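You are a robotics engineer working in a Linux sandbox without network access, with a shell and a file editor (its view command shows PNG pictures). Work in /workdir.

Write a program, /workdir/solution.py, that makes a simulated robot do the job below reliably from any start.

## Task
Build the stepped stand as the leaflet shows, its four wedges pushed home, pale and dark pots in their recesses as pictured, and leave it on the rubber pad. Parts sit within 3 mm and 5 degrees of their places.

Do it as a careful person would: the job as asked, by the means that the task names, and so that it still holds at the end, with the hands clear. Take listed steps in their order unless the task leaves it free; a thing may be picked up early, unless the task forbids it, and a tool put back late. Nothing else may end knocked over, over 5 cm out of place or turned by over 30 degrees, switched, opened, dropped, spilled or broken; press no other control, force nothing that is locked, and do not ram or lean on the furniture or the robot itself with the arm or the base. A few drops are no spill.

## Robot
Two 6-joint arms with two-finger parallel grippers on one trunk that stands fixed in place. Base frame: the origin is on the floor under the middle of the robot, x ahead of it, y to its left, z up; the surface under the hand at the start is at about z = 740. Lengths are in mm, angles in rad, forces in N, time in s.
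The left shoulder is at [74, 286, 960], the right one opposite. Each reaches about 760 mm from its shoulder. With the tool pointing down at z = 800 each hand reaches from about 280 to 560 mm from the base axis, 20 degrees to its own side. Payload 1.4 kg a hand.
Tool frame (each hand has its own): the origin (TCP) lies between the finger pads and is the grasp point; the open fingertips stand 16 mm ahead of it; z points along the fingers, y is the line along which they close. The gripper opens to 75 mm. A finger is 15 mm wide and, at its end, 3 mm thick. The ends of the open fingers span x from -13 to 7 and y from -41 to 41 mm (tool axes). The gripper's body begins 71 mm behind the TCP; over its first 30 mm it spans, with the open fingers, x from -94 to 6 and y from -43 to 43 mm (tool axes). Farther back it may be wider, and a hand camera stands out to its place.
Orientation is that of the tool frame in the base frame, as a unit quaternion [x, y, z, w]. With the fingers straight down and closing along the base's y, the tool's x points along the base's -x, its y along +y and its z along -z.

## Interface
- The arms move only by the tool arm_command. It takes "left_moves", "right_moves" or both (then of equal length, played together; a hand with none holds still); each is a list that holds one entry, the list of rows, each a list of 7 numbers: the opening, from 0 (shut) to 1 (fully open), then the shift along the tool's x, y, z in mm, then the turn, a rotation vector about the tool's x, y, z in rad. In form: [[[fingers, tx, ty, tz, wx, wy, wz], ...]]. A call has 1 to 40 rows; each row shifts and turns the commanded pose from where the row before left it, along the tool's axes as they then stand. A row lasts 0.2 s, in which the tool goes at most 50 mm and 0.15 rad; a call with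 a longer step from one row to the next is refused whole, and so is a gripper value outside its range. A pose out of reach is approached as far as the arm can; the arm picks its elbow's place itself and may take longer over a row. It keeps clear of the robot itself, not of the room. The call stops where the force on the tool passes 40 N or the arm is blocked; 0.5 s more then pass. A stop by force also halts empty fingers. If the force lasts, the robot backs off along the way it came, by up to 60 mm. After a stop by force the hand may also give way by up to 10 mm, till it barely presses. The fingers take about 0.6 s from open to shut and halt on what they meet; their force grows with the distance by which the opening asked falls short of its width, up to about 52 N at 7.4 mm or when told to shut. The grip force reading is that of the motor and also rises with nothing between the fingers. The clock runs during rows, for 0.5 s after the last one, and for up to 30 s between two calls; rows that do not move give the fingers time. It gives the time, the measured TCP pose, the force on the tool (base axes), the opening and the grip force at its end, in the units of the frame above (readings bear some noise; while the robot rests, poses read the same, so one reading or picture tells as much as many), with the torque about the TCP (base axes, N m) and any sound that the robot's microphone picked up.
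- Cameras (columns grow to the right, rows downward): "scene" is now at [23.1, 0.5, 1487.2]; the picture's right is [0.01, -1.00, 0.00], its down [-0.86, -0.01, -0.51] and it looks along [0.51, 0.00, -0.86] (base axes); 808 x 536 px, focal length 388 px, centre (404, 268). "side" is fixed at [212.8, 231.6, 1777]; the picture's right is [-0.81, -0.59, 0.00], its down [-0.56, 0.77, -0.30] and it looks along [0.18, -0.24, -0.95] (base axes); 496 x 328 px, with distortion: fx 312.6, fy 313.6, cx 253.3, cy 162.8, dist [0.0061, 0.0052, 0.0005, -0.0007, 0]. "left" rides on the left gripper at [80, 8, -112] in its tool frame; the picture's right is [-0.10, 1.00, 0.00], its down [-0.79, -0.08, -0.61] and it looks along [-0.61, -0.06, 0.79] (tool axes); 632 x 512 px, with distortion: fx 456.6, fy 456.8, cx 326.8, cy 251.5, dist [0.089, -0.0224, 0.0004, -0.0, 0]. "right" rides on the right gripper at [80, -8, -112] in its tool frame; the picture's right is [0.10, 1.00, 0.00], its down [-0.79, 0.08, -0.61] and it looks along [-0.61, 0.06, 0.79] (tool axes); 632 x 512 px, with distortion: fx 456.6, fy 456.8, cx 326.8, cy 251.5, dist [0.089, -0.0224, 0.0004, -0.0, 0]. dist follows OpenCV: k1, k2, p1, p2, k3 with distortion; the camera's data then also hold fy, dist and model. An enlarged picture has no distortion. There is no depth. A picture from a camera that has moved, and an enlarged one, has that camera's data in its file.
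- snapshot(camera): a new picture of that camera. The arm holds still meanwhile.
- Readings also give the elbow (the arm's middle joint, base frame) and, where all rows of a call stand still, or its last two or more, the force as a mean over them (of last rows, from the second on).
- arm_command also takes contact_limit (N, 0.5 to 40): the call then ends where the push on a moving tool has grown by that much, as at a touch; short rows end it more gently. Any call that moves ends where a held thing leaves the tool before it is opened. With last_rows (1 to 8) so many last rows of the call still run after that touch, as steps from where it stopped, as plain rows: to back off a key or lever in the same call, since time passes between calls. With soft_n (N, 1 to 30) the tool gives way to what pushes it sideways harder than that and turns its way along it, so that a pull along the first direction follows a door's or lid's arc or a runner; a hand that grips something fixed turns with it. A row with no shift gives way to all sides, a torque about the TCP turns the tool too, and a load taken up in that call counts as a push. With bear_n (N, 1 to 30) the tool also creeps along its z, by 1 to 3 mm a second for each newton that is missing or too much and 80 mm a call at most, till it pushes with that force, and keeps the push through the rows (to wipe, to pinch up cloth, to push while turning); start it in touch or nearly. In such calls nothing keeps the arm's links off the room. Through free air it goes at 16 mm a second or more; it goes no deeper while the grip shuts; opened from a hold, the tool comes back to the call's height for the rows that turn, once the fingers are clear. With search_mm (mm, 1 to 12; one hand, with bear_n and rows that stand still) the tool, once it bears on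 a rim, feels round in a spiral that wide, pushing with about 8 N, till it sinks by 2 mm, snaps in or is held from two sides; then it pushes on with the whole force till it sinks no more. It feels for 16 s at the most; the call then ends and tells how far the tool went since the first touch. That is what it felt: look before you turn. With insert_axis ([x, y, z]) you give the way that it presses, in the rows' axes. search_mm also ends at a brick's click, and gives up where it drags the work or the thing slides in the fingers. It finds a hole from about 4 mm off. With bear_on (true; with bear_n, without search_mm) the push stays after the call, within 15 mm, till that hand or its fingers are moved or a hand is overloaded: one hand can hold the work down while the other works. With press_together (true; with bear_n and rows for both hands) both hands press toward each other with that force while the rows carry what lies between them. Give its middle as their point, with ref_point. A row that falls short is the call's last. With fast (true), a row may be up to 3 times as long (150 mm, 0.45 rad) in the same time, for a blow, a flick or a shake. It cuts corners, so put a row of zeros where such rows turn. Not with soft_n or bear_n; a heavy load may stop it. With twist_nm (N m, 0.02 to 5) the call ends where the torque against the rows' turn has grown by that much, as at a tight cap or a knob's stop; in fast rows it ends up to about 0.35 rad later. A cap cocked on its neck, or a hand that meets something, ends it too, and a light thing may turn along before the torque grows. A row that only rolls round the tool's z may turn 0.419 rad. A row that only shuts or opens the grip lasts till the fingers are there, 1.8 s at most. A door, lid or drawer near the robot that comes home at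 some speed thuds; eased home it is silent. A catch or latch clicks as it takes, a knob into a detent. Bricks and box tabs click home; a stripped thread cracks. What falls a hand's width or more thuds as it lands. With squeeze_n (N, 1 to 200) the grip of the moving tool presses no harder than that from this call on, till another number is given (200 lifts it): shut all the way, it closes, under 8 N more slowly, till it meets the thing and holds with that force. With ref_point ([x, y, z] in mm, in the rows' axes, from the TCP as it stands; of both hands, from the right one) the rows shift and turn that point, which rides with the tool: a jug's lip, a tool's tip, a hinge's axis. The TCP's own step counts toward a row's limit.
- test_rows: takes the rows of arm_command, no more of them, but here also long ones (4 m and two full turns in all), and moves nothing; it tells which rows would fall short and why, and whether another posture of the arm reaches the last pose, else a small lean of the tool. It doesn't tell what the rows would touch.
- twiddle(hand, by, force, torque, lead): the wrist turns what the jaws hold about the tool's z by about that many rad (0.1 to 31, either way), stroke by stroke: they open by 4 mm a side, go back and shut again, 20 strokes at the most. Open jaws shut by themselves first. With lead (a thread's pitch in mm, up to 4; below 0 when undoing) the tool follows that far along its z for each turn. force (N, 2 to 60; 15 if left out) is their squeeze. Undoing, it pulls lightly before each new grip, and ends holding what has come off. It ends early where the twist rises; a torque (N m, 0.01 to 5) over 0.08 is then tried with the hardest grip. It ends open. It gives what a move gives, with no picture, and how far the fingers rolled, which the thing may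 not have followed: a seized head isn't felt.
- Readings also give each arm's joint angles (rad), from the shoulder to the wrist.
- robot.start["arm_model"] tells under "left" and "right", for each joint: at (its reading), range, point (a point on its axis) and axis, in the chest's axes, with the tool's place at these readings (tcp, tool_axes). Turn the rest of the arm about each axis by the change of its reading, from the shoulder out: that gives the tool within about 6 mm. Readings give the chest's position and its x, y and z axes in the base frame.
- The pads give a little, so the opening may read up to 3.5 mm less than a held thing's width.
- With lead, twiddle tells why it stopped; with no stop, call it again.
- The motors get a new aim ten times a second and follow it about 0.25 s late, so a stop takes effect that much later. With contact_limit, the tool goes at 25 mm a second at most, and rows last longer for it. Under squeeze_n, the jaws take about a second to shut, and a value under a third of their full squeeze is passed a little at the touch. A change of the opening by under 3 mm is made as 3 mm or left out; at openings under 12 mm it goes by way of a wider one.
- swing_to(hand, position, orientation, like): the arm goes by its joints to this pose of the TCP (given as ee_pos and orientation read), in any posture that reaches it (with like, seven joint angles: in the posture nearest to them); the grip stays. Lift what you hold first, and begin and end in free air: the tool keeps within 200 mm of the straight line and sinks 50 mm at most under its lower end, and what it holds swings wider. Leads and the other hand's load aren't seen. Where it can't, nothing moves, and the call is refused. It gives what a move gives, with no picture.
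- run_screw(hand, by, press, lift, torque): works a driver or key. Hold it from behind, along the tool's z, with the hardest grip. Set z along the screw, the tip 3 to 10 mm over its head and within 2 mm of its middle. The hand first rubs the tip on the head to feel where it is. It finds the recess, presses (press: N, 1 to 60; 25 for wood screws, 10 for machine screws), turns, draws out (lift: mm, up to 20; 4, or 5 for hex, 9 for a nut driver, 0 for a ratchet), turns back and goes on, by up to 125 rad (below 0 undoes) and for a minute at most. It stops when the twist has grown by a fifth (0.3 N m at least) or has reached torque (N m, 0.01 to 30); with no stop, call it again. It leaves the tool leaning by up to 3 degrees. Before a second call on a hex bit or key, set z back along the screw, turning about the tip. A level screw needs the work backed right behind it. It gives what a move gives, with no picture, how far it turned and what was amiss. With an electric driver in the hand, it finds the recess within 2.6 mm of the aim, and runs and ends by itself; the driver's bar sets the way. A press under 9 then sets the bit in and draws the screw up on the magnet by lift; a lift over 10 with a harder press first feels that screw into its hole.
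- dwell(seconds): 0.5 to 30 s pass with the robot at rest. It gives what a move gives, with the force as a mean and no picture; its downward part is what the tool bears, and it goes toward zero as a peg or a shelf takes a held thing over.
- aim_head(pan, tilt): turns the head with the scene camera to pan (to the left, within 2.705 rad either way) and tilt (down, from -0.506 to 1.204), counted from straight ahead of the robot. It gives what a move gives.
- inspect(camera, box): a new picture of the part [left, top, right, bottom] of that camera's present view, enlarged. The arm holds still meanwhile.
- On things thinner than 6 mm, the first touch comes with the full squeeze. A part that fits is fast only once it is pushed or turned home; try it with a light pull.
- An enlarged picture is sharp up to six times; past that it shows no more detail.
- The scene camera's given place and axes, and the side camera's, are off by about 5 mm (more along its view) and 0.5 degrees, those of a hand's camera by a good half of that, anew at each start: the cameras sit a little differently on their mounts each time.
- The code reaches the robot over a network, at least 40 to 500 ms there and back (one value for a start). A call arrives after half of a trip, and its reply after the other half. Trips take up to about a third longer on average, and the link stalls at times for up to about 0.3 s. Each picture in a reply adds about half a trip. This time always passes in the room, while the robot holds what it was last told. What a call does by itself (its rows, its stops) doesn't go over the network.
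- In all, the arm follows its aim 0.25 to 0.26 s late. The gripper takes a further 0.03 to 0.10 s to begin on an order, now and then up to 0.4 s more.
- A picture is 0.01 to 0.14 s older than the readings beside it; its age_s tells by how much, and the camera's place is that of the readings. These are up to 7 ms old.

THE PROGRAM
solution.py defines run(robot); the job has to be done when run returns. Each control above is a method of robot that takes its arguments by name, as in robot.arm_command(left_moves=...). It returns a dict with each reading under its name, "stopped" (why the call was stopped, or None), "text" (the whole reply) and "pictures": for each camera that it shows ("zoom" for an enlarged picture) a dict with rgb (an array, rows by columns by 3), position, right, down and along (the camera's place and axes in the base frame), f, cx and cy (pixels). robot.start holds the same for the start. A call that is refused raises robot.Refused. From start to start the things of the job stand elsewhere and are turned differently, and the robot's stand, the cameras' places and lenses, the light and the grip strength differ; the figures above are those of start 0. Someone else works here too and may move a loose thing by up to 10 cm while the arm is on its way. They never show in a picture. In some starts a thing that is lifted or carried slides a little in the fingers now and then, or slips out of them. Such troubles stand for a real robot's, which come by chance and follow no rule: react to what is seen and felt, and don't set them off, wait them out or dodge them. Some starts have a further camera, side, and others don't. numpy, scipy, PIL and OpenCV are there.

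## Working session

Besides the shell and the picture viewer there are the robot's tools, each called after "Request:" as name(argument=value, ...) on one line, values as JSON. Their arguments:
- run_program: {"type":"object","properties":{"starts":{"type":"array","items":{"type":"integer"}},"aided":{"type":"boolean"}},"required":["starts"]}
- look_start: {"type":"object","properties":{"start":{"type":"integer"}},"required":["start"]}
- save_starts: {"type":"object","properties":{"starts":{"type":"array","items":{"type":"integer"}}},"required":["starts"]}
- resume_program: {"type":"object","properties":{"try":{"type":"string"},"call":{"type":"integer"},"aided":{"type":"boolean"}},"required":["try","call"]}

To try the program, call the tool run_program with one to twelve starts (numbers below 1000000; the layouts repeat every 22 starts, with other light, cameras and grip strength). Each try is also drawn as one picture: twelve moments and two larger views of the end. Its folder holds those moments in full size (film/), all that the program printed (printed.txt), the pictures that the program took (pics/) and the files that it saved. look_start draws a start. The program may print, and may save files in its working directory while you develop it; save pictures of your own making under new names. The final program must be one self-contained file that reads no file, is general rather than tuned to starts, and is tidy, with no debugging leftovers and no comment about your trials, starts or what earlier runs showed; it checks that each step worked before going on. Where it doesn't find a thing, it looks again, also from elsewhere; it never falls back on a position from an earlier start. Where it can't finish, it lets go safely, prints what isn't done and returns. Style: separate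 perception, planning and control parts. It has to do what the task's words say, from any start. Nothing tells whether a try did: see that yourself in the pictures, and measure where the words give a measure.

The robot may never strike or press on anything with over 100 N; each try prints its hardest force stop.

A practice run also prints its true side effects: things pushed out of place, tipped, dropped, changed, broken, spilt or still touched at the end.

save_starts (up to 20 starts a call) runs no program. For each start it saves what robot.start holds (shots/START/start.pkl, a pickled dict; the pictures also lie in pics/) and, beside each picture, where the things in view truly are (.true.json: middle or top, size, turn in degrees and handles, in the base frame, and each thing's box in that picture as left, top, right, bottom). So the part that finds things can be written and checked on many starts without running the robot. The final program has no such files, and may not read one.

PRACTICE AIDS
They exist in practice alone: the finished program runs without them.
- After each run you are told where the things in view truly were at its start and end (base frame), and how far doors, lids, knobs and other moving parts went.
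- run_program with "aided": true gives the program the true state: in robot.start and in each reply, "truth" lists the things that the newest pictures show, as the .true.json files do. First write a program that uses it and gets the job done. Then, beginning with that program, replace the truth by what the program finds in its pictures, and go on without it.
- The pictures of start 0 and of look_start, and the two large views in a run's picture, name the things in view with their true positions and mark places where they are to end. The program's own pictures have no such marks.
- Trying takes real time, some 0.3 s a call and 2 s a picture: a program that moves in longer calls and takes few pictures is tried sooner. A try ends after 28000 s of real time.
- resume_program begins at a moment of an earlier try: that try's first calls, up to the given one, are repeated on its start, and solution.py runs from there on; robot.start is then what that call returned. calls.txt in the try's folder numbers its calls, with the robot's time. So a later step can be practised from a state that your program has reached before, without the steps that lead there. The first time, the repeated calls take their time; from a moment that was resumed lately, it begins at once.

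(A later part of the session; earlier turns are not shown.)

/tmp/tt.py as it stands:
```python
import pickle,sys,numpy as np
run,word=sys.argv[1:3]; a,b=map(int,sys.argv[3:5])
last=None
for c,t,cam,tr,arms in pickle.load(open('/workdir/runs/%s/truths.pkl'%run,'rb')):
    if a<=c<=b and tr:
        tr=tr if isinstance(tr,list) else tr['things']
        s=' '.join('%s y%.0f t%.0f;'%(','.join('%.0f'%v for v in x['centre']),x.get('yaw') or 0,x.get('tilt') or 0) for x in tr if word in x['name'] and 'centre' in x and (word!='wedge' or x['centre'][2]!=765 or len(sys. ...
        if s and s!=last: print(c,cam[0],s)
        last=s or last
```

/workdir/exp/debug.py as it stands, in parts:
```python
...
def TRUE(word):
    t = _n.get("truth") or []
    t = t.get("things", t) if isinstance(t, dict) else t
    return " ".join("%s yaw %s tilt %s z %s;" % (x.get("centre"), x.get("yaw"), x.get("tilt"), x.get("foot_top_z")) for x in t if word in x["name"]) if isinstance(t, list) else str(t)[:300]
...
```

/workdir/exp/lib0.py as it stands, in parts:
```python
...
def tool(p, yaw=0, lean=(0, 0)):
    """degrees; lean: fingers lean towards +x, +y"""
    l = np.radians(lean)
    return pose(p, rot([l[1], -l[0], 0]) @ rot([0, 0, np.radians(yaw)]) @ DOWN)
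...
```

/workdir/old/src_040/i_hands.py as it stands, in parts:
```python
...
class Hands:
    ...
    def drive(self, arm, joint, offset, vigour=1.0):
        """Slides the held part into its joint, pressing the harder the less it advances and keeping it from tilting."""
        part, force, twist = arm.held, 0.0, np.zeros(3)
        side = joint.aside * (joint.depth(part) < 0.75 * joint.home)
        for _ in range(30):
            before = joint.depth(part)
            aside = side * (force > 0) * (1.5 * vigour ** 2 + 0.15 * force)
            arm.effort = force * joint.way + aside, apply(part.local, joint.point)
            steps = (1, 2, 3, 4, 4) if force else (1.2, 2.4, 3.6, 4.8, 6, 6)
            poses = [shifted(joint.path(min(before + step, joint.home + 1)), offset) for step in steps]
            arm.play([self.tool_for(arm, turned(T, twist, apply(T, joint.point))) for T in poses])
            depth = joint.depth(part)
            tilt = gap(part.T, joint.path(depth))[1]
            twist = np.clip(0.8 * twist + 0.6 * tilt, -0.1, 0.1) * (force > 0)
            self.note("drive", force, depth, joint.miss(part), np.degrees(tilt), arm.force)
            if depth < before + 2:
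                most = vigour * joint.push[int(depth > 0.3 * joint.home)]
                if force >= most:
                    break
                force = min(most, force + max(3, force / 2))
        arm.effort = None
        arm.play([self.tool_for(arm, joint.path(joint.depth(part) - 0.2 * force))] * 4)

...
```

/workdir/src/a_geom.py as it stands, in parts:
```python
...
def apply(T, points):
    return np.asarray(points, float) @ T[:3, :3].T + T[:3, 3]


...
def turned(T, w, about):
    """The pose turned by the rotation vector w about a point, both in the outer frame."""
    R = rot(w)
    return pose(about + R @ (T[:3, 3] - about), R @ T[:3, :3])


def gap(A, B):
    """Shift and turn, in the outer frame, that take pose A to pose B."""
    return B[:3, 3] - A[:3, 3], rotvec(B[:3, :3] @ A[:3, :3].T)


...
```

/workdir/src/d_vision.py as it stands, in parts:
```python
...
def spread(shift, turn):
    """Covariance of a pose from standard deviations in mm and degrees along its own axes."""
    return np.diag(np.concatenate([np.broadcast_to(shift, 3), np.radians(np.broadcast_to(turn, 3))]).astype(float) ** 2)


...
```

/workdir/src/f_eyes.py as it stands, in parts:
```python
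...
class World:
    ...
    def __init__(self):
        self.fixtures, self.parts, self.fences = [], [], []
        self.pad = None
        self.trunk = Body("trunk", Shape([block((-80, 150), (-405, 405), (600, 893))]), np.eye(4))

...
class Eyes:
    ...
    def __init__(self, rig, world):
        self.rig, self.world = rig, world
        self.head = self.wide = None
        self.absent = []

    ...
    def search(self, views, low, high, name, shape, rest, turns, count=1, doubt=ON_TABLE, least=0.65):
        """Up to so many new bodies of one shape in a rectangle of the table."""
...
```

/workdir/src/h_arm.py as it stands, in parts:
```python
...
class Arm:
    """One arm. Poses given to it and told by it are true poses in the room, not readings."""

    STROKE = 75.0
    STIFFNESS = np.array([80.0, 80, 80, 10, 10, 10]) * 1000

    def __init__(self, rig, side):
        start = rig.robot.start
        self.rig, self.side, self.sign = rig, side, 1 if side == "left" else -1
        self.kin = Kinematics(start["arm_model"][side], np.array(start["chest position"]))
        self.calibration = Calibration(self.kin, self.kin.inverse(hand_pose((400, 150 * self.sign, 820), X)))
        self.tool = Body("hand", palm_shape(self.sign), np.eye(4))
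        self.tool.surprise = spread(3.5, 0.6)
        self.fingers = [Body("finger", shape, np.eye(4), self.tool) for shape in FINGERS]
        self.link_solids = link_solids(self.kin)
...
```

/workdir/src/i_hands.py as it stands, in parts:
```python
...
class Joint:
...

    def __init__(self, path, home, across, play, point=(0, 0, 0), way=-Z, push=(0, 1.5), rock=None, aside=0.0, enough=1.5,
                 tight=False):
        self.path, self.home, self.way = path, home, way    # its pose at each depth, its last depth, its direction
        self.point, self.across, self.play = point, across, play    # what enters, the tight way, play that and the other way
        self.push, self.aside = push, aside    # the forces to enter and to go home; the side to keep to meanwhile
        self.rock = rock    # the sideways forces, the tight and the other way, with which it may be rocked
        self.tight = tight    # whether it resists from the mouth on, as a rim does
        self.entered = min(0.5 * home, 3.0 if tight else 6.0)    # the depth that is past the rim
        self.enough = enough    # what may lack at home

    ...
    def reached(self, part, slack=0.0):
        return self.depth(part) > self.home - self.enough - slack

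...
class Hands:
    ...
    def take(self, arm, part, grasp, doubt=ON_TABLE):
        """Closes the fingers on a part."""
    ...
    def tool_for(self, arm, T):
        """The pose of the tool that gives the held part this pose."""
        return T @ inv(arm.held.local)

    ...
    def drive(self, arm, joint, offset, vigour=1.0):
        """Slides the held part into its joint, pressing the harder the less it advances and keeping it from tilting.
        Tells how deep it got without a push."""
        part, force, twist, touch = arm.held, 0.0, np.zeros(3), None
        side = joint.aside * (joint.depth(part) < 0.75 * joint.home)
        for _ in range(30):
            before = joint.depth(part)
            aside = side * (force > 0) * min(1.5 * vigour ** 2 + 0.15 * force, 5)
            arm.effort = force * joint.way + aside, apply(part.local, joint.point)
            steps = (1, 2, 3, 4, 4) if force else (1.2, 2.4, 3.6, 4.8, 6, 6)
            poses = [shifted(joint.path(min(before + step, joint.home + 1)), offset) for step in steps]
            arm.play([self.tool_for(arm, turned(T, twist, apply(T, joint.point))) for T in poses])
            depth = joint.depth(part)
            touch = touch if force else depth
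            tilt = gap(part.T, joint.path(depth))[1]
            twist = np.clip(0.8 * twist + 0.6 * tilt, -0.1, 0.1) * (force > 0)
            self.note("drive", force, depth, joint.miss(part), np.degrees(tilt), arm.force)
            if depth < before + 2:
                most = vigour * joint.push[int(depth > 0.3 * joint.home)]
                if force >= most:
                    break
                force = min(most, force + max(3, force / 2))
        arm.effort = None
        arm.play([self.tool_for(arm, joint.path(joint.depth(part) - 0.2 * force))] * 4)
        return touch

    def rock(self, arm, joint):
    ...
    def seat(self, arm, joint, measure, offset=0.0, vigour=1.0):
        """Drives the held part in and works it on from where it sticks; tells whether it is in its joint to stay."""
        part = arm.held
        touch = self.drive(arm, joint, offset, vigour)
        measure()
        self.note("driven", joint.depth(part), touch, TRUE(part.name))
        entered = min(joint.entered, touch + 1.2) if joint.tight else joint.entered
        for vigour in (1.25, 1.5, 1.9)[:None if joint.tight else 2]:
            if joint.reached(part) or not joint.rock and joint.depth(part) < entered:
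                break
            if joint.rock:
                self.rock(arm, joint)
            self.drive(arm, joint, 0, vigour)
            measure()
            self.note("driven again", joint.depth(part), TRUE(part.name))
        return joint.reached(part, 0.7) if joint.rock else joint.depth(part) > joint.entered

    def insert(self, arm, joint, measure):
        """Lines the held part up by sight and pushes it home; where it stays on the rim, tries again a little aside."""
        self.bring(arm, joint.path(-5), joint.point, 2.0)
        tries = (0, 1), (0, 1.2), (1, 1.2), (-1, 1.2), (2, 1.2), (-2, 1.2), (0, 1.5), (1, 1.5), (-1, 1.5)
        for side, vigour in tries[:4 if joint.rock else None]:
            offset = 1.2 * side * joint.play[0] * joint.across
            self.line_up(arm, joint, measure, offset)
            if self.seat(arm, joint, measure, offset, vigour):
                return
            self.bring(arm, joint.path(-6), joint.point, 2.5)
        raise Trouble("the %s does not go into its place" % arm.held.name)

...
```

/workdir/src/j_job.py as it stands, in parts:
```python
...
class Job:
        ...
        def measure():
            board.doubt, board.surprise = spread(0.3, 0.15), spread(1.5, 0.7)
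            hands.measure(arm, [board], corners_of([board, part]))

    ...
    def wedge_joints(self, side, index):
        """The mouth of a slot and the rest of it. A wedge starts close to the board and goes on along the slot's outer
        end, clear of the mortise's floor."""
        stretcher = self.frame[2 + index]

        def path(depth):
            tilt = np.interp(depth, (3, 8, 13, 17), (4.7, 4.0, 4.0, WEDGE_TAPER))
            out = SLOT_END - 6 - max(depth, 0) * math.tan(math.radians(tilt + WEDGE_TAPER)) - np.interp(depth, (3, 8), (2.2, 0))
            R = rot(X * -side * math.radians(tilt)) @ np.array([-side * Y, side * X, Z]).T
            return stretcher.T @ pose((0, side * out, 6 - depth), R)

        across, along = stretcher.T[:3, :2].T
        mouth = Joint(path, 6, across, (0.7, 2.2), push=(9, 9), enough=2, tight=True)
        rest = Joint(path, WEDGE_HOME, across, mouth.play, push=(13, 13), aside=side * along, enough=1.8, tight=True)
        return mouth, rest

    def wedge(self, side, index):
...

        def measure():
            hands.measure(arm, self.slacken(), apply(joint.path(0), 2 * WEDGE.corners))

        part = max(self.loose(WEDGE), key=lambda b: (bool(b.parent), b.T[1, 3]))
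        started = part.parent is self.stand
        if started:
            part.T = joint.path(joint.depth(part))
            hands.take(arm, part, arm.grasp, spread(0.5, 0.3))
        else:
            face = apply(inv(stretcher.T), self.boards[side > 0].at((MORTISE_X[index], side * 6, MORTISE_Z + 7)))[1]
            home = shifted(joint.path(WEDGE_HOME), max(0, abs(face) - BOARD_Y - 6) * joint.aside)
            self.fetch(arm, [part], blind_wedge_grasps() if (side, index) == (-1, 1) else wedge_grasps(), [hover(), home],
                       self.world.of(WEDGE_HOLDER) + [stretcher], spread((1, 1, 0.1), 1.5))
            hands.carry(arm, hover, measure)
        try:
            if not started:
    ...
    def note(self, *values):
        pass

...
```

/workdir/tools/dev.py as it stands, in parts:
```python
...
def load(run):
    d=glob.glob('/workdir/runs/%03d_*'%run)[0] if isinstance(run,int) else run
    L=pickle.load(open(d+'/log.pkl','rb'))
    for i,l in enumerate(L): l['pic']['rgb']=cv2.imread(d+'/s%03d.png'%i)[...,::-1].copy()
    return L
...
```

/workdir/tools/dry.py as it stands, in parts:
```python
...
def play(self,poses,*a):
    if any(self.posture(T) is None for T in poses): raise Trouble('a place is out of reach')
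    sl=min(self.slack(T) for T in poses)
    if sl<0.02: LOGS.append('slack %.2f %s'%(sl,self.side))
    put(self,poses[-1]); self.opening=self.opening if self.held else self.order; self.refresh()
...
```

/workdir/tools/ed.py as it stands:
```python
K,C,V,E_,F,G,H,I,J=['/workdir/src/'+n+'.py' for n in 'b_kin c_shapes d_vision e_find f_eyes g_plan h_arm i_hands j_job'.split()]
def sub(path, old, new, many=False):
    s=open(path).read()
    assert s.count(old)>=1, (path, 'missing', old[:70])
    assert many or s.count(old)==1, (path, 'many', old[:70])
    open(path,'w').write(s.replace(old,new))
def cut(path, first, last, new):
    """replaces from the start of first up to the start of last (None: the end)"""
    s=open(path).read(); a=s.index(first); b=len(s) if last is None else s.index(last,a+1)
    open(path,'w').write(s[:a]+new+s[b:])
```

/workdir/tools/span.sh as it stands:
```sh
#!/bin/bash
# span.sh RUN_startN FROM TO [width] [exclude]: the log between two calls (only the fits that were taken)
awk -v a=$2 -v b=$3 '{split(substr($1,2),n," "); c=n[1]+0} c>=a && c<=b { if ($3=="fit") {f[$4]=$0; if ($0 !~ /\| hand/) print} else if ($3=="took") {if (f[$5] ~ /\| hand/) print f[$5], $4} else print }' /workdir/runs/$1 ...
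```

View /tmp/m.png

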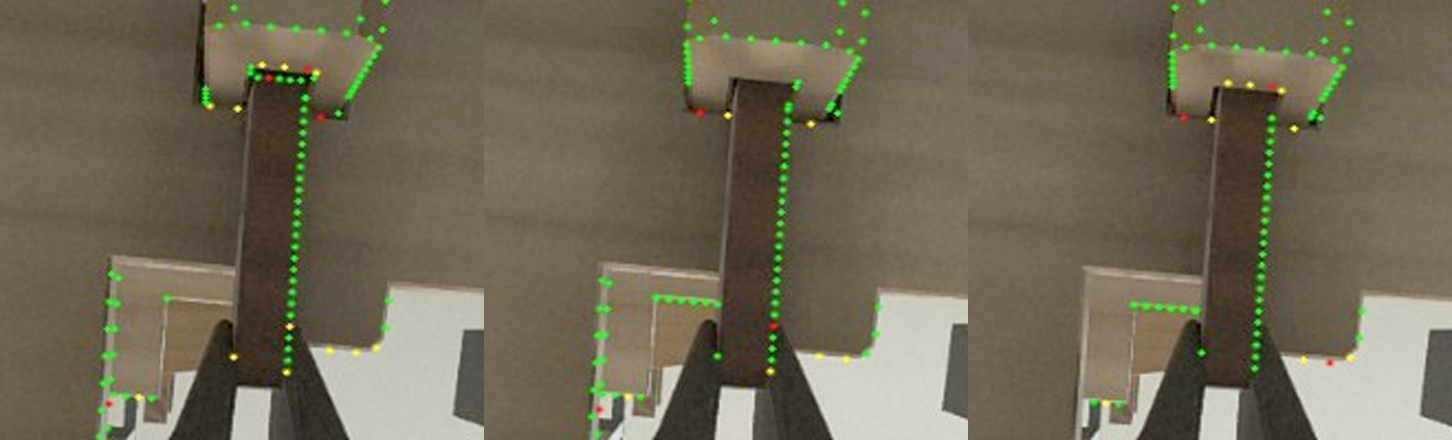

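```bash
cd /workdir && cat /tmp/ws.py | head -20; python3 /tmp/ws.py 044 | cut -c1-230 | head -44; grep -hi -o "click[a-z ]*\|thud[a-z ]*\|sound[a-z :]*" runs/04*/log.txt | sort | uniq -c
```

```text
import re,glob,sys
for d in sorted(glob.glob('/workdir/runs/%s_start*'%sys.argv[1])):
    s=open(d+'/log.txt').read()
    for m in re.finditer(r'STATE wedge (\S+) (\d)(.*?)(?=STATE|$)',s,re.S):
        if len(sys.argv)>2 and m.group(1)+m.group(2) not in sys.argv[2].split(','): continue
        tries=[];cur={}
        for l in m.group(3).split('\n'):
            k=re.search(r'NOTE drive (\S+) (\S+)',l)
            if k: cur[round(float(k.group(1)))]=float(k.group(2))
            k=re.search(r'NOTE driven (again )?(\S+)',l)
            if k:
                tries.append(('+' if k.group(1) else ' '.join('%.0f'%v for v in cur.values()))+'>%.1f'%float(k.group(2))); cur={}
        print(d.split('start')[-1],m.group(1)+m.group(2),' | '.join(tries)[:110],end=' ## ' if m.group(1)=='-1' else '\n')
24 -10 -1 -0 1 7>4.9 | 5 7 7 17 23>19.6 ## 24 10 0 2 6 8>6.5 | 7 8 18 21 24>19.4
24 -11 2 3 3 4>1.5 | 4 6 9 13 18>15.2 | 16 17 21 22 24>21.7 ## 24 11 -1 0 3 11>8.4 | 10 11 13 19 23>17.2
26 -10 -0 1 3 7>5.1 | 6 7 8 16 22>19.8 ## 26 10 -1 1 5 9>7.6 | 8 9 18 21 22>19.2
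26 -11 2 4 6 10>9.2 | 9 11 12 21 24>22.5 ## 26 11 -1 -0 9 13>10.3 | 12 13 15 21 23>19.9
29 -10 -1 -0 1 5>3.3 | +>7.0 | 7 8 9 11 22>19.0 ## 29 10 1 2 6 9>7.5 | 8 9 19 21 23>19.3
29 -11 1 2 2 3>0.8 | 4 6 12 16 17>14.4 | 16 17 18 22 23>21.2 ## 29 11 -1 0 4 9>6.1 | 6 8 9 18 24>19.1
30 -10 0 2 3 9>6.9 | 8 9 15 20 22>18.9 ## 30 10 0 2 5 7>4.7 | 5 6 7 20 22>18.8
30 -11 2 2 3 3>-1.0 | 1 2 2 3 3>0.9 | 1 2 3 4 4>0.3 | 2 2 3 3 4>0.9 | 2 2 3 4 4>1.1 | 1 2 3 3 4>-0.1 | 3 5 8 15 20>17 ## 30 11 -1 1 7 11>8.2 | 8 10 12 21 24>20.1
31 -10 2 5 8 9>7.4 | 9 19 19 20 21>18.0 ## 31 10 0 2 5 6>4.7 | 5 6 7 16 21>17.1
31 -11 -1 1 9 13>10.0 | 12 14 20 21 23>19.4 ## 31 11 -1 -0 5 11>8.7 | 10 11 12 20 23>19.3
32 -10 -0 0 2 3>-0.3 | 1 1 3 4 5>0.6 | 2 3 4 5 6>0.9 | 2 3 4 5 6>0.3 | 3 3 4 5 6>0.7 | 3 3 4 5 6>0.5 | 2 3 4 5 7>1.4  ## 33 -10 -1 0 4 8>5.8 | 6 8 11 20 21>18.0 ## 33 10 -0 1 2 5>3.9 | +>6.3 | 7 7 8 19 21>18.9
33 -11  ## 35 -10 0 1 5 7>4.6 | 6 7 17 18 22>20.4 ## 35 10 2 4 5 8>5.4 | 6 8 11 21 23>17.2
35 -11 1 2 5 10>7.7 | 8 10 19 21 24>20.9 ## 35 11 -0 1 2 5>1.5 | +>6.3 | 7 8 10 14 21>15.6 | +>15.9 | +>19.4
58 -10 -1 0 2 6>4.2 | 5 6 7 8 21>17.2 ## 58 10 2 3 8 11>8.6 | 9 12 19 21 24>19.1
58 -11 2 3 4 5>1.6 | 2 3 4 5 5>1.6 | 2 3 4 4 5>1.8 | 2 3 4 4 5>1.7 | 3 3 4 5 5>1.8 | 2 3 4 5 5>-1.2 | 3 7 10 11 14>9. ## 58 11 -2 -0 8 9>6.1 | 6 9 14 16 19>13.7 | +>15.0 | +>15.2 | +>15.5
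      1 thud
```

```bash
cd /workdir; python3 /tmp/tt.py 044_start32 stretcher 240 335 | head; python3 - <<'E'
import pickle
for c,t,cam,tr,arms in pickle.load(open('/workdir/runs/044_start32/truths.pkl','rb')):
    if c==278:
        tr=tr if isinstance(tr,list) else tr['things']
        for x in tr: print({k:v for k,v in x.items() if k!='box'})
E
grep -m3 -A2 "choose right wedge" runs/044_start32/log.txt | grep chose; for s in 24 26 29 30 31 33 35 58; do echo $s $(grep -A1 "choose .* wedge" runs/044_start$s/log.txt | grep -o "lean [0-9]*" | tr '\n' ' '); done
```

```text
240 s 465,-70,772 y90 t0; 341,-70,772 y-90 t0;
278 r 465,-70,772 y90 t0; 341,-68,772 y-90 t0;
283 r 465,-70,772 y90 t0; 340,-69,772 y-90 t0;
291 r 465,-70,772 y90 t0; 341,-68,773 y-90 t0;
295 r 465,-70,772 y90 t0; 341,-67,772 y-90 t0;
298 r 465,-70,772 y90 t0; 341,-67,773 y-90 t1;
301 r 465,-70,772 y90 t0; 341,-68,773 y-90 t0;
304 r 465,-70,772 y90 t0; 340,-68,773 y-90 t1;
307 r 465,-70,772 y90 t0; 340,-69,773 y-90 t0;
310 r 465,-70,772 y90 t0; 341,-68,773 y-90 t1;
{'name': 'rubber pad', 'top': [415.0, -50.0, 744.0], 'size': [270.0, 250.0], 'yaw': -90.0}
{'name': 'stepped side board', 'centre': [405.0, -156.0, 847.0], 'size': [211.0, 205.0, 12.0], 'yaw': 0.0, 'tilt': 90, 'foot_top_z': [744.0, 949.0]}
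{'name': 'stepped side board', 'centre': [405.0, 17.0, 846.0], 'size': [211.0, 205.0, 12.0], 'yaw': 0.0, 'tilt': 90, 'foot_top_z': [744.0, 949.0]}
{'name': 'tenoned stretcher', 'centre': [465.0, -70.0, 772.0], 'size': [248.0, 32.0, 12.0], 'yaw': 90.0, 'tilt': 0, 'foot_top_z': [766.0, 778.0]}
{'name': 'tenoned stretcher', 'centre': [341.0, -68.0, 772.0], 'size': [248.0, 32.0, 12.0], 'yaw': -90.0, 'tilt': 0, 'foot_top_z': [766.0, 778.0]}
{'name': 'wedge', 'centre': [341.0, -170.0, 797.0], 'size': [20.0, 7.0, 40.0], 'yaw': 89.0, 'tilt': 4, 'foot_top_z': [777.0, 818.0]}
{'name': 'wedge', 'centre': [570.0, -343.0, 765.0], 'size': [20.0, 7.0, 40.0], 'yaw': 0.0, 'tilt': 0, 'foot_top_z': [745.0, 785.0]}
{'name': 'wedge', 'centre': [570.0, -377.0, 765.0], 'size': [20.0, 7.0, 40.0], 'yaw': 0.0, 'tilt': 0, 'foot_top_z': [745.0, 785.0]}
{'name': 'wedge', 'centre': [570.0, -411.0, 765.0], 'size': [20.0, 7.0, 40.0], 'yaw': 0.0, 'tilt': 0, 'foot_top_z': [745.0, 785.0]}
{'name': 'step shelf', 'centre': [323.0, 211.0, 745.0], 'size': [216.0, 58.0, 10.0], 'yaw': -87.0, 'tilt': 0, 'foot_top_z': [740.0, 750.0]}
{'name': 'pale little pot', 'centre': [313.0, -376.0, 768.0], 'size': [48.0, 48.0, 55.0], 'yaw': 46.0, 'tilt': 0, 'foot_top_z': [740.0, 795.0]}
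{'name': 'dark little pot', 'centre': [307.0, -465.0, 768.0], 'size': [48.0, 48.0, 55.0], 'yaw': -101.0, 'tilt': 0, 'foot_top_z': [740.0, 795.0]}
{'name': 'step shelf', 'centre': [413.0, 210.0, 745.0], 'size': [216.0, 58.0, 10.0], 'yaw': -88.0, 'tilt': 0, 'foot_top_z': [740.0, 750.0]}
{'name': 'dark little pot', 'centre': [702.0, -420.0, 768.0], 'size': [48.0, 48.0, 55.0], 'yaw': 166.0, 'tilt': 0, 'foot_top_z': [740.0, 795.0]}
{'name': 'pale little pot', 'centre': [395.0, -427.0, 768.0], 'size': [48.0, 48.0, 55.0], 'yaw': -107.0, 'tilt': 0, 'foot_top_z': [740.0, 795.0]}
{'name': 'step shelf', 'centre': [494.0, 232.0, 745.0], 'size': [216.0, 58.0, 10.0], 'yaw': -90.0, 'tilt': 0, 'foot_top_z': [740.0, 750.0]}
[244 365s]   chose (array([ 0.,  0., 30.]), 'lean 56', 'merit -2.6') 0.1s
24 lean 56 lean 38 lean 30 lean 38 lean 8 lean 30 lean 8 lean 56 lean 30 lean 56
26 lean 56 lean 56 lean 56 lean 56 lean 30 lean 56 lean 8 lean 30 lean 8 lean 56 lean 30 lean 56
29 lean 38 lean 38 lean 30 lean 38 lean 8 lean 30 lean 8 lean 56 lean 30 lean 56
30 lean 38 lean 38 lean 30 lean 38 lean 8 lean 30 lean 8 lean 56 lean 30 lean 56
31 lean 38 lean 56 lean 30 lean 56 lean 2 lean 56 lean 30 lean 56
33 lean 56 lean 38 lean 30 lean 38 lean 8 lean 30 lean 8 lean 8 lean 8 lean 8 lean 8 lean 8 lean 8 lean 8 lean 8 lean 8 lean 8 lean 8
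35 lean 38 lean 56 lean 30 lean 56 lean 8 lean 30 lean 8 lean 56 lean 30 lean 56
58 lean 38 lean 36 lean 30 lean 36 lean 8 lean 30 lean 8 lean 56 lean 30 lean 56
```

```bash
cd /workdir && cat > /tmp/wr.py <<'E'
import pickle,sys,re,numpy as np
run=sys.argv[1]; key=sys.argv[2]
log=open('/workdir/runs/%s/log.txt'%run).read()
m=re.search(r'\[(\d+) \d+s\] STATE wedge %s %s(.*?)(?=STATE|$)'%(key[:-1],key[-1]),log,re.S)
notes={int(c):(k,t) for c,k,t in re.findall(r'\[(\d+) \d+s\] NOTE (line|driven|left)([^\n]*)',m.group(2))}
T={c:tr if isinstance(tr,list) else tr['things'] for c,t,cam,tr,arms in pickle.load(open('/workdir/runs/%s/truths.pkl'%run,'rb')) if tr}
keys=sorted(notes)
for i,c in enumerate(keys):
    k,t=notes[c]
    if k=='line' and i+1<len(keys) and notes[keys[i+1]][0]=='line': continue
    tr=T.get(c-1,[])+T.get(c,[])
    ws=[x for x in tr if x['name']=='wedge']; ss=[x for x in tr if 'stretcher' in x['name']]; bs=[x for x in tr if 'board' in x['name']]
    if not ss or not bs: continue
    s=(max if key[-1]=='1' else min)(ss,key=lambda x:x['centre'][0]); side=int(key[:-1])
    b=max(bs,key=lambda x:side*x['centre'][1])
    a=np.radians(s['yaw']%180-90); R=np.array([[np.cos(a),np.sin(a)],[-np.sin(a),np.cos(a)]])
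    w=min(ws,key=lambda x:np.linalg.norm(np.array(x['centre'][:2])-s['centre'][:2]-np.array([0,100*side]))) if ws else None
    t=re.sub(r' +',' ',re.sub(r'\[[0-9.]*, .*','',t))[:34]
    if w: d=R@(np.array(w['centre'][:2])-s['centre'][:2]); print(c,k[:4],t,'| x%.1f out%.1f deep%.0f tilt%d yaw%+d | s z%d t%d yaw%.1f | b t%d z%d'%(d[0],abs(d[1]),s['centre'][2]+26-w['centre'][2],w['tilt'],(w['yaw']-s['yaw']+90)%180-90,s['centre'][2],s['tilt'],np.degrees(a),b['tilt'],b['centre'][2]))
E
python3 /tmp/wr.py 044_start30 -11; echo; python3 /tmp/wr.py 044_start58 -11; echo; python3 /tmp/wr.py 044_start58 11;  echo; python3 /tmp/wr.py 044_start35 11
```

```text
475 line  [-0.5 -1.2 0. ] -0.23 | x-0.8 out104.0 deep-2 tilt4 yaw+0 | s z772 t0 yaw1.0 | b t90 z847
482 driv  -1.03 1.61  | x-1.8 out101.0 deep-2 tilt5 yaw+0 | s z772 t0 yaw1.0 | b t90 z846
486 line  [-0.1 0.4 0. ] -1.92 | x-0.8 out102.0 deep-3 tilt4 yaw+0 | s z772 t0 yaw1.0 | b t90 z846
495 driv  0.90 1.12  | x-1.8 out101.0 deep0 tilt5 yaw+0 | s z772 t0 yaw1.0 | b t90 z846
511 line  [-0.4 -0.3 -0. ] -0.79 | x0.2 out102.0 deep-2 tilt5 yaw+0 | s z772 t0 yaw1.0 | b t90 z846
520 driv  0.29 1.35  | x0.2 out101.0 deep-1 tilt6 yaw+0 | s z772 t0 yaw1.0 | b t90 z846
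534 line  [ 0.3 -1.1 0. ] -1.06 | x-0.8 out103.0 deep-3 tilt5 yaw+1 | s z772 t0 yaw1.0 | b t90 z846
543 driv  0.93 1.51  | x-0.8 out102.0 deep-1 tilt6 yaw+0 | s z772 t0 yaw1.0 | b t90 z846
557 line  [-0.2 -0.3 -0.1] -1.49 | x1.2 out102.0 deep-3 tilt6 yaw+0 | s z772 t0 yaw1.0 | b t90 z846
566 driv  1.07 1.62  | x0.2 out101.0 deep0 tilt6 yaw+0 | s z772 t0 yaw1.0 | b t90 z846
577 line  [0.3 0.1 0.1] -0.67 | x-2.8 out101.0 deep-2 tilt6 yaw+0 | s z772 t0 yaw1.0 | b t90 z847
585 driv  -0.11 1.15  | x-0.7 out100.0 deep-2 tilt6 yaw+0 | s z772 t0 yaw1.0 | b t90 z847
596 line  [ 0.4 -1.4 0. ] -1.49 | x0.2 out103.0 deep-3 tilt6 yaw+0 | s z772 t0 yaw1.0 | b t90 z847
610 driv  16.97 2.78  | x0.3 out100.0 deep16 tilt7 yaw+0 | s z773 t0 yaw1.0 | b t90 z846
619 driv  21.09 18.16  | x0.3 out100.0 deep20 tilt7 yaw+0 | s z773 t0 yaw1.0 | b t90 z847
624 left  wedge True 20.33 [-0.5 -0.9 -1.8] | x0.3 out99.0 deep19 tilt6 yaw+0 | s z772 t0 yaw1.0 | b t90 z847

491 line  [-0.6 -1.1 0. ] -0.12 | x-1.6 out102.0 deep-2 tilt2 yaw+0 | s z772 t0 yaw2.0 | b t90 z847
498 driv  1.64 1.85  | x0.4 out102.1 deep0 tilt2 yaw-1 | s z772 t0 yaw2.0 | b t90 z846
511 line  [-0.5 0.1 0. ] -0.86 | x-1.5 out101.0 deep-3 tilt2 yaw+0 | s z772 t0 yaw2.0 | b t90 z847
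520 driv  1.65 2.43  | x-0.6 out102.0 deep0 tilt1 yaw+0 | s z772 t0 yaw2.0 | b t90 z847
540 line  [-0.3 -0. -0. ] -1.50 | x-0.5 out101.0 deep-4 tilt2 yaw+0 | s z772 t0 yaw2.0 | b t89 z847
549 driv  1.76 2.47  | x-0.5 out101.0 deep0 tilt2 yaw+0 | s z772 t0 yaw2.0 | b t89 z847
554 line  [-0. 0.1 0. ] -1.24 | x-1.5 out100.0 deep-3 tilt2 yaw+1 | s z772 t0 yaw2.0 | b t88 z847
563 driv  1.67 1.97  | x-1.5 out101.0 deep0 tilt2 yaw+0 | s z772 t0 yaw2.0 | b t89 z847
573 line  [-0.1 0.4 -0.1] -2.51 | x1.5 out100.1 deep-5 tilt1 yaw+1 | s z772 t0 yaw2.0 | b t88 z847
582 driv  1.78 2.62  | x1.5 out101.1 deep0 tilt2 yaw+0 | s z772 t0 yaw2.0 | b t89 z847
592 line  [-0.3 0.2 0.1] -0.80 | x-2.5 out100.0 deep-3 tilt2 yaw+1 | s z772 t0 yaw2.0 | b t88 z847
601 driv  -1.16 1.93  | x0.5 out100.1 deep-3 tilt2 yaw+0 | s z772 t0 yaw2.0 | b t88 z847
611 line  [-0. -0.6 0. ] -1.33 | x-0.5 out101.0 deep-4 tilt2 yaw+1 | s z772 t0 yaw2.0 | b t88 z847
623 driv  9.81 3.46  | x-0.6 out102.0 deep8 tilt1 yaw+0 | s z773 t0 yaw2.0 | b t89 z847
632 driv  12.94 11.54  | x-1.5 out101.0 deep12 tilt2 yaw+0 | s z773 t0 yaw2.0 | b t89 z847
641 driv  again 15.89  | x-0.5 out101.0 deep15 tilt3 yaw+0 | s z773 t1 yaw2.0 | b t89 z847
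650 driv  again 20.68  | x-0.5 out100.0 deep19 tilt3 yaw+0 | s z773 t0 yaw2.0 | b t88 z847
655 left  wedge True 20.67 [ 0.2 0. -2.2] [ | x-0.5 out100.0 deep18 tilt3 yaw+0 | s z772 t0 yaw2.0 | b t88 z847

715 line  [-0. -1.1 0. ] -1.81 | x-0.4 out102.1 deep-1 tilt5 yaw+1 | s z772 t0 yaw2.0 | b t91 z847
723 driv  6.09 -1.65  | x-0.4 out102.1 deep7 tilt5 yaw+1 | s z772 t0 yaw2.0 | b t90 z847
734 driv  13.67 6.24  | x-0.5 out101.1 deep15 tilt8 yaw+0 | s z773 t0 yaw2.0 | b t90 z847
744 driv  again 15.03  | x-0.5 out101.1 deep16 tilt9 yaw+1 | s z772 t0 yaw2.0 | b t91 z847
755 driv  again 15.20  | x-0.5 out100.1 deep16 tilt9 yaw+1 | s z772 t0 yaw2.0 | b t90 z847
768 driv  again 15.48  | x0.2 out100.1 deep17 tilt9 yaw+0 | s z773 t0 yaw3.0 | b t90 z847
773 left  wedge True 15.34 [ 0.6 -0.2 3.1]  | x0.3 out101.1 deep16 tilt9 yaw+0 | s z772 t0 yaw3.0 | b t90 z846

533 line  [-1.6 -1.6 0. ] -1.46 | x-0.2 out101.0 deep-1 tilt5 yaw+0 | s z772 t0 yaw1.0 | b t90 z847
541 driv  1.48 -0.43  | x0.8 out102.0 deep2 tilt6 yaw+1 | s z772 t0 yaw1.0 | b t89 z847
550 driv  again 6.29  | x-0.2 out102.0 deep7 tilt5 yaw+0 | s z772 t0 yaw1.0 | b t89 z847
560 driv  15.61 6.94  | x0.7 out100.0 deep17 tilt8 yaw+0 | s z773 t0 yaw1.0 | b t90 z846
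570 driv  again 15.90  | x0.7 out100.0 deep17 tilt8 yaw+0 | s z772 t1 yaw1.0 | b t90 z847
581 driv  again 19.41  | x0.7 out100.0 deep23 tilt8 yaw+0 | s z775 t2 yaw1.0 | b t88 z847
586 left  wedge True 19.28 [ 0.3 -0.6 -0.8] | x0.7 out100.0 deep20 tilt6 yaw+0 | s z772 t0 yaw1.0 | b t90 z846
```

```bash
cd /workdir && N=44 tools/span.sh 044_start58 724 790 170 '> |^\[[0-9 s]*\]  *[rl] |fit'
```

```text
[724] drive 0.00 6.24 [-0.6 -2.3 -0 ] [0.6 0.2 0.2] [-1.3 2 2.8]
[725] drive 3.00 8.51 [0.6 0.9 -0 ] [0.1 -0.4 -0.3] [-0.7 -0.3 5.9]
[726] drive 3.00 9.47 [0.6 1 -0 ] [0.3 0.3 -0.2] [-1.6 0.1 5 ]
[727] drive 6.00 11.69 [0.1 1.8 -0 ] [0.2 0.2 0.2] [-1.2 0 8.4]
[728] drive 6.00 13.64 [0.2 1.2 -0 ] [0.9 -0 -0 ] [0.3 -2.2 8 ]
[729] drive 9.00 15.50 [-0.3 2 -0 ] [0.2 -0.5 -0 ] [-0.7 -0.2 10.8]
[730] drive 13.00 18.80 [-1.4 4 -0 ] [-0.8 -0.5 -0.2] [-0.4 -0.6 12.6]
[731] drive 13.00 19.11 [-1.5 3.7 -0 ] [-0.2 -0.2 -0.1] [-0.4 -1 13.6]
[734] driven 13.67 6.24 
[735] drive 0.00 13.82 [-0.1 -2.7 -0 ] [2 0 0.2] [-0.9 0.2 3.4]
[736] drive 3.00 15.50 [-0.1 0.1 -0 ] [0.9 0.3 0.1] [-1.1 -0.2 5.3]
[737] drive 6.00 16.87 [0.2 1.7 -0 ] [-0.2 -0 0 ] [-1.2 0.4 8 ]
[738] drive 9.00 18.22 [-1 2.1 -0 ] [-0.4 -0.6 0.2] [-1.9 -0.3 10.5]
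[739] drive 13.50 20.70 [-1.6 4 -0 ] [-0.2 -0.1 -0.2] [1.1 -2.1 12.6]
[740] drive 13.50 21.20 [-1.7 4.2 -0 ] [-0.2 -0.1 -0.2] [-1 -1.9 14.4]
[741] drive 16.25 23.17 [-3.3 5.5 -0 ] [-0.4 -0.4 -0.3] [0.1 -2.8 15.4]
[744] driven again 15.03 
[745] drive 0.00 15.04 [-0.5 -2.6 -0 ] [1.1 0.7 0.7] [-1.2 2.5 4 ]
[746] drive 3.00 16.14 [-1.2 -1.9 -0 ] [0.7 0.3 0.6] [-2.6 2.1 6.4]
[747] drive 6.00 17.50 [-0.7 -0.5 -0 ] [0 0.2 0.3] [-1.5 0.8 8.2]
[748] drive 9.00 18.47 [-1.5 0 -0 ] [-0.1 0.1 0.3] [-0.6 1.3 10.1]
[749] drive 13.50 20.51 [-2.5 1.2 -0 ] [-0.2 -0.2 0 ] [-1.3 2.4 16.9]
[750] drive 13.50 20.51 [-2.6 1.1 -0 ] [-0.1 -0.2 -0.1] [-0.8 3 16 ]
[751] drive 19.50 22.79 [-3.7 3.2 -0 ] [-0.6 -0.5 -0.1] [-1.9 1.5 20.4]
[752] drive 19.50 23.21 [-4.6 3.4 -0 ] [-0.5 -0.7 0 ] [-1.4 1.4 21.1]
[755] driven again 15.20 
[756] drive 0.00 15.21 [0.5 -1.7 -0 ] [1.4 1 0.5] [-2.1 1.3 3.1]
[757] drive 3.00 16.70 [0.5 -0.2 -0 ] [0.5 0.7 0.3] [-2 2 5.1]
[758] drive 6.00 17.66 [-0.5 -0.4 -0 ] [0.1 0.3 0.4] [-1.4 2.1 8.2]
[759] drive 9.00 18.89 [-1 0.2 -0 ] [-0.1 -0.1 0.4] [-2.3 2 11.3]
[760] drive 13.50 21.04 [-2.8 1.3 -0 ] [-0.3 -0.4 0.2] [-0.8 2 15.7]
[761] drive 13.50 20.72 [-2.5 1.1 -0 ] [-0.2 -0.2 0.1] [-0.3 0.9 15.7]
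[762] drive 20.25 24.51 [-5.7 3.8 -0 ] [-0.5 -0.6 0.1] [-0.6 1.7 21.3]
[763] drive 20.25 24.49 [-5.7 3.8 -0 ] [-0.2 -0.3 -0.3] [0.1 0.1 19.4]
[764] drive 24.70 27.48 [-6.8 5.6 -0 ] [-0.5 -0.6 -0.3] [-0.8 0.9 23.9]
[765] drive 24.70 26.86 [-6.3 5.3 -0 ] [-0.5 -0.4 -0.3] [0 0.8 24.1]
[768] driven again 15.48 
[773] left wedge True 15.34 [0.6 -0.2 3.1] [0.6 -1.9 -1.5] 
[773] TROUBLE the wedge does not sit in its place
[777] route [[362.0, 141.0, 954.0], [327.0, 321.0, 974.0], [300.0, 400.0, 1000.0]] 1.9s
[780] watch [402.8 -121.5 744 ] [-0 0 2.1] [-0.3 -86.9 0 ] [-2.2 0 0.2] 0.86 [0.1 86.5 0.1] [0.3 0 0.3] 0.80
[782] watch [402.8 -121.4 744 ] [-0 0 2.1] [-0.3 -86.9 0 ] [-2.2 0 0.2] 0.86 [0.1 86.5 0.1] [0.3 0 0.3] 0.79
[782] route [[457.0, -7.0, 889.0]] 0.0s
[785] TROUBLE the wedge went astray [459 -19.9 761.7] [-2.3 -5.5 -87.7] 
```

```bash
cd /workdir && for s in 24 26 29 30 31 33 35 58; do for k in -10 10 -11 11; do echo -n "$s $k: "; python3 /tmp/wr.py 044_start$s $k 2>/dev/null | tail -4 | sed 's/^[0-9]* \(.\).*| x[^ ]* out\([0-9]*\)\.[0-9] deep\([-0-9]*\) tilt\([0-9]*\).*| b t\([0-9]*\).*/\1 o\2 d\3 t\4 b\5/' | tr '\n' ';'; echo; done; done
```

```text
24 -10: l o100 d-1 t4 b90;d o102 d5 t4 b90;d o100 d21 t6 b90;l o100 d20 t5 b90;
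24 10: l o101 d-1 t6 b90;d o101 d7 t5 b90;d o99 d21 t7 b89;l o100 d21 t6 b90;
24 -11: l o104 d-3 t5 b90;d o101 d13 t6 b90;d o100 d21 t6 b90;l o100 d20 t6 b90;
24 11: l o103 d-1 t6 b90;d o101 d9 t6 b89;d o101 d19 t8 b89;l o100 d19 t8 b89;
26 -10: l o101 d-1 t4 b90;d o102 d6 t4 b90;d o100 d21 t6 b90;l o100 d20 t5 b90;
26 10: l o102 d0 t4 b90;d o102 d9 t4 b90;d o100 d21 t6 b90;l o100 d20 t6 b90;
26 -11: l o101 d-3 t6 b90;d o102 d8 t5 b90;d o99 d22 t6 b90;l o100 d21 t6 b90;
26 11: l o103 d0 t6 b90;d o102 d12 t6 b90;d o99 d23 t7 b88;l o99 d20 t6 b90;
29 -10: d o102 d6 t5 b90;d o102 d8 t4 b90;d o100 d20 t5 b89;l o100 d20 t5 b89;
29 10: l o103 d0 t7 b90;d o101 d7 t4 b90;d o100 d21 t6 b90;l o100 d20 t6 b90;
29 -11: l o103 d-3 t6 b90;d o101 d14 t6 b90;d o100 d21 t7 b91;l o100 d20 t6 b90;
29 11: l o102 d-1 t4 b90;d o102 d7 t5 b89;d o100 d21 t7 b89;l o100 d20 t6 b90;
30 -10: l o101 d0 t5 b90;d o102 d9 t4 b90;d o100 d20 t6 b90;l o100 d20 t6 b90;
30 10: l o103 d-1 t5 b90;d o101 d6 t5 b90;d o100 d20 t7 b90;l o100 d19 t6 b90;
30 -11: l o103 d-3 t6 b90;d o100 d16 t7 b90;d o100 d20 t7 b90;l o99 d19 t6 b90;
30 11: l o102 d0 t5 b90;d o102 d10 t5 b90;d o100 d22 t7 b89;l o99 d21 t6 b90;
31 -10: l o101 d0 t4 b90;d o101 d9 t4 b90;d o100 d19 t5 b89;l o100 d19 t5 b89;
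31 10: l o102 d-1 t5 b90;d o103 d5 t6 b90;d o101 d20 t8 b90;l o100 d18 t7 b90;
31 -11: l o102 d0 t4 b90;d o101 d11 t4 b90;d o99 d22 t6 b90;l o100 d20 t5 b90;
31 11: l o102 d-1 t5 b90;d o102 d9 t5 b90;d o100 d22 t8 b89;l o100 d20 t7 b90;
33 -10: l o101 d0 t5 b90;d o102 d8 t4 b90;d o101 d20 t5 b90;l o100 d19 t5 b90;
33 10: d o102 d4 t5 b90;d o101 d8 t4 b90;d o100 d19 t6 b90;l o100 d19 t6 b90;
33 -11: 
33 11: 
35 -10: l o100 d0 t4 b90;d o101 d7 t4 b90;d o100 d23 t6 b90;l o99 d21 t5 b90;
35 10: l o103 d0 t5 b90;d o102 d6 t5 b90;d o100 d19 t7 b90;l o101 d19 t6 b90;
35 -11: l o100 d-3 t4 b90;d o101 d7 t4 b90;d o100 d21 t5 b90;l o100 d20 t5 b90;
35 11: d o100 d17 t8 b90;d o100 d17 t8 b90;d o100 d23 t8 b88;l o100 d20 t6 b90;
58 -10: l o102 d0 t4 b90;d o101 d6 t4 b89;d o101 d20 t6 b90;l o100 d18 t5 b90;
58 10: l o103 d0 t5 b90;d o102 d9 t6 b90;d o99 d21 t7 b89;l o100 d20 t6 b90;
58 -11: d o101 d12 t2 b89;d o101 d15 t3 b89;d o100 d19 t3 b88;l o100 d18 t3 b88;
58 11: d o101 d16 t9 b91;d o100 d16 t9 b90;d o100 d17 t9 b90;l o101 d16 t9 b90;
```

```bash
cd /workdir && python3 - <<'E'
exec(open('/workdir/tools/ed.py').read())
sub(I,"""    def __init__(self, path, home, across, play, point=(0, 0, 0), way=-Z, push=(0, 1.5), rock=None, aside=0.0, enough=1.5,
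                 tight=False):""","""    def __init__(self, path, home, across, play, point=(0, 0, 0), way=-Z, push=(0, 1.5), rock=None, aside=0.0, lee=0.0,
                 enough=1.5, tight=False):""")
sub(I,"""        self.rock = rock ""","""        self.lee = lee    # a shift that leads away from the rim
        self.rock = rock """)
sub(I,"""        \"\"\"Slides the held part into its joint, pressing the harder the less it advances and keeping it from tilting.
        Tells how deep it got without a push.\"\"\"
        part, force, twist, touch = arm.held, 0.0, np.zeros(3), None""","""        \"\"\"Slides the held part into its joint, pressing the harder the less it advances and keeping it from tilting.\"\"\"
        part, force, twist = arm.held, 0.0, np.zeros(3)""")
sub(I,"""            arm.play([self.tool_for(arm, turned(T, twist, apply(T, joint.point))) for T in poses])
            depth = joint.depth(part)
            touch = touch if force else depth
            tilt = gap(part.T, joint.path(depth))[1]
""","""            bend = min(vigour, 1.5) * Arm.WRIST_GIVE * np.cross(arm.tool.T[:3, 2], force * joint.way)
            arm.play([self.tool_for(arm, turned(T, twist + bend, apply(T, joint.point))) for T in poses])
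            depth = joint.depth(part)
            tilt = gap(part.T, joint.path(depth))[1] + bend
""")
sub(I,"""joint.depth(part) - 0.2 * force))] * 4)
        return touch
""","""joint.depth(part) - 0.3 * force))] * 4)
""")
sub(I,"""        touch = self.drive(arm, joint, offset, vigour)
        measure()
        self.note("driven", joint.depth(part), touch, TRUE(part.name))
        entered = min(joint.entered, touch + 1.2) if joint.tight else joint.entered
        for vigour in (1.25, 1.5, 1.9)[:None if joint.tight else 2]:
            if joint.reached(part) or not joint.rock and joint.depth(part) < entered:
                break
""","""        self.drive(arm, joint, offset, vigour)
        measure()
        self.note("driven", joint.depth(part), TRUE(part.name))
        for vigour in (1.45, 1.9, 2.4) if joint.tight else (1.25, 1.5):
            if joint.reached(part) or not (joint.rock or joint.tight) and joint.depth(part) < joint.entered:
                break
""")
sub(I,"""            offset = 1.2 * side * joint.play[0] * joint.across
""","""            offset = 1.2 * side * joint.play[0] * joint.across + (vigour > 1) * joint.lee
""")
sub(I,"""            self.drive(arm, joint, 0, vigour)
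""","""            self.drive(arm, joint, 0, vigour)
""")
sub(H,"""    STIFFNESS = np.array([80.0, 80, 80, 10, 10, 10]) * 1000
""","""    STIFFNESS = np.array([80.0, 80, 80, 10, 10, 10]) * 1000
    WRIST_GIVE = 0.003    # the turn of the hand that no reading shows, for each newton across its fingers
""")
sub(J,"""push=(9, 9), enough=2, tight=True)""","""push=(10, 10), lee=-side * along, enough=2, tight=True)""")
sub(J,"""push=(13, 13), aside""","""push=(12, 12), aside""")
sub(J,"""            hands.take(arm, part, arm.grasp, spread(0.5, 0.3))""","""            hands.take(arm, part, arm.grasp, spread(0.7, (0.5, 2, 0.5)))""")
E
N=60 tools/span.sh 044_start33 395 441 150 '> (route|choose|attempt)|chose|route'| tail -42; python3 /tmp/tt.py 044_start33 wedge 400 442 | cut -c1-150
```

```text
[404] > let_go left stand 
[405] l 2 at [337.9 94.3 803.1] miss [-0.3 -0.1 -0.3] F [0.5 0.2 -0.4] o 5.60
[406] l 1 at [336.5 94.6 802.8] miss [1.2 -0.3 0.1] F [1 -0.2 0.4] o 18.80
[407] l 5 at [334.1 105 827.8] miss [2.4 -0.5 -0 ] F [-0.2 0.4 -1 ] o 18.80
[409] fit 208 320/0.75 699/0.81 | hand 0/0.00 d[-0.2 -0.5 0.4] [-0.2 0.1 0.1]; wedge 70/0.84 d[0.2 0.2 0.4] [0.9 0.5 -1 ]; stand 788/0.84 d[-0.2 -0 0 
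[409] left wedge True 18.48 [0.2 0.2 -0 ] [0.9 0.5 -1 ] 
[409] STATE wedge -1 1 step 12
[409] > wedge 
[410] l 22 at [298.2 398.9 1000.9] miss [1.8 1.1 -0.9] F [-1.3 -0.3 -0.5] o 18.80
[410] > review 
[411] fit 210 165/0.91 | pot 165/0.91 d[0.1 0 -0 ] [-0 -0 -0.1]
[411] fit 211 172/0.89 | pot 172/0.89 d[-0 -0 0] [0 -0 0.6]
[411] fit 212 179/0.89 | pot 179/0.89 d[0.1 -0.1 0 ] [0 0 -0.3]
[411] fit 213 176/0.90 | pot 176/0.90 d[0.2 -0 -0 ] [-0 0 -0.8]
[411] fit 214 161/0.91 | pot 161/0.91 d[0 -0.1 -0 ] [-0 0 -0]
[411] fit 215 94/0.93 | pot 94/0.93 d[0 -0 0] [-0 -0 -0.1]
[411] > watch
[412] fit 216 1170/0.88 | stand 1170/0.88 d[0 0.1 0 ] [-0 -0 -0]; board 361/0.83 d[-0.1 0.1 0 ] [-0.4 -0 -0.3]; board 354/0.85 d[-0.3 0 0 ] [-0.2 -0 -
[412] fit 217 1171/0.88 | stand 1171/0.88 d[-0 0 0] [0 -0 0]; board 361/0.82 d[-0 -0 0] [-0 -0 -0]; board 354/0.85 d[-0 -0 0] [-0 -0 -0]; stretcher 22
[412] watch [404.6 -16.9 744 ] [0 -0 1] [-0.1 -85.9 0 ] [-0.4 -0 -0.3] 0.82 [-0.3 86 0 ] [-0.2 -0 -0.1] 0.85
[412] > fetch right 
[412] > easiest right 
[412] > pass_on right wedge 
[412] > spots wedge right
[412] > take right wedge 
[413] r 18 at [564.8 -326.3 835.8] miss [1.5 1.2 0.5] F [-1.6 -0.2 0 ] o 18.80
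[414] fit 218 338/0.85 | hand 0/0.00 d[-0.2 0.3 0.5] [-0 -0 0]; wedge 72/0.86 d[-0.2 0.5 -0 ] [1.2 0.3 1.5] calm
[415] r 5 at [565.9 -323.9 807.3] miss [0.4 -1.9 0 ] F [-0.6 0.3 0.6] o 18.80
[416] r 3 at [565.8 -326.9 806.8] miss [0.5 1.2 0.5] F [0.8 -0.1 -0.3] o 18.80
[417] fit 220 383/0.82 | hand 0/0.00 d[-0.2 0.4 0.1] [0 0.1 0 ]; wedge 51/0.84 d[-0.1 0.5 -0 ] [0.8 0.4 0.9] calm
[418] r 4 at [565 -326.4 793.4] miss [1.5 0.4 0.5] F [-0.7 0.2 -0.1] o 18.80
[419] r 3 at [568.1 -326.6 793.8] miss [-1.6 0.6 0 ] F [-1.1 0 1 ] o 18.80
[420] r 3 at [566 -326.4 791.9] miss [0.5 0.3 2 ] F [0.1 0.3 -0.4] o 18.80
[421] r 3 at [565.9 -326.4 793.6] miss [0.6 0.4 0.3] F [0.9 0.1 -0.9] o 18.80
[422] r 3 at [565.1 -326.6 791.5] miss [1.4 0.6 -0.1] F [-0.2 -0.1 -0.1] o 18.80
[423] r 3 at [568.5 -327 792.8] miss [-2 1 -1.5] F [-1 0.6 0 ] o 18.80
[424] r 3 at [566.7 -325.1 791 ] miss [-0.2 -0.9 0.3] F [-0.9 -0.4 -0.2] o 18.80
[425] r 3 at [565.4 -325.4 790.7] miss [1.1 -0.6 0.7] F [-0.9 0.6 -0.8] o 18.80
[426] r 1 at [565.5 -325.4 790.8] miss [1 -0.6 0.6] F [-0.4 -0.5 0 ] o 5.60
[427] r 6 at [563 -325.4 812.8] miss [2.6 -0.1 3 ] F [0.4 0.2 -0.6] o 5.60
[428] fit 222 391/0.82 | hand 52/0.78 d[0.1 -0.1 0.3] [0.1 0 0.1]; wedge 52/0.78 d[0.3 -0.6 0.2] [-0.2 0.3 -0.2] calm
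[429] r 40 at [338.6 -26.5 836.6] miss [0.5 0.9 -0.2] F [-1.7 -1.5 0.5] o 5.60
403 l 337,82,780 y-90 t6;
408 l 337,82,779 y-91 t6;
411 s 339,-118,780 y89 t4; 337,82,779 y-91 t6;
428 r 339,-118,780 y89 t4; 337,82,779 y-91 t6; 567,-327,787 y1 t1;
431 r 339,-118,780 y89 t4; 337,82,779 y-91 t6; 337,-19,812 y92 t2;
440 r 339,-118,779 y89 t4; 337,82,779 y-91 t6; 304,-9,747 y61 t90;
```

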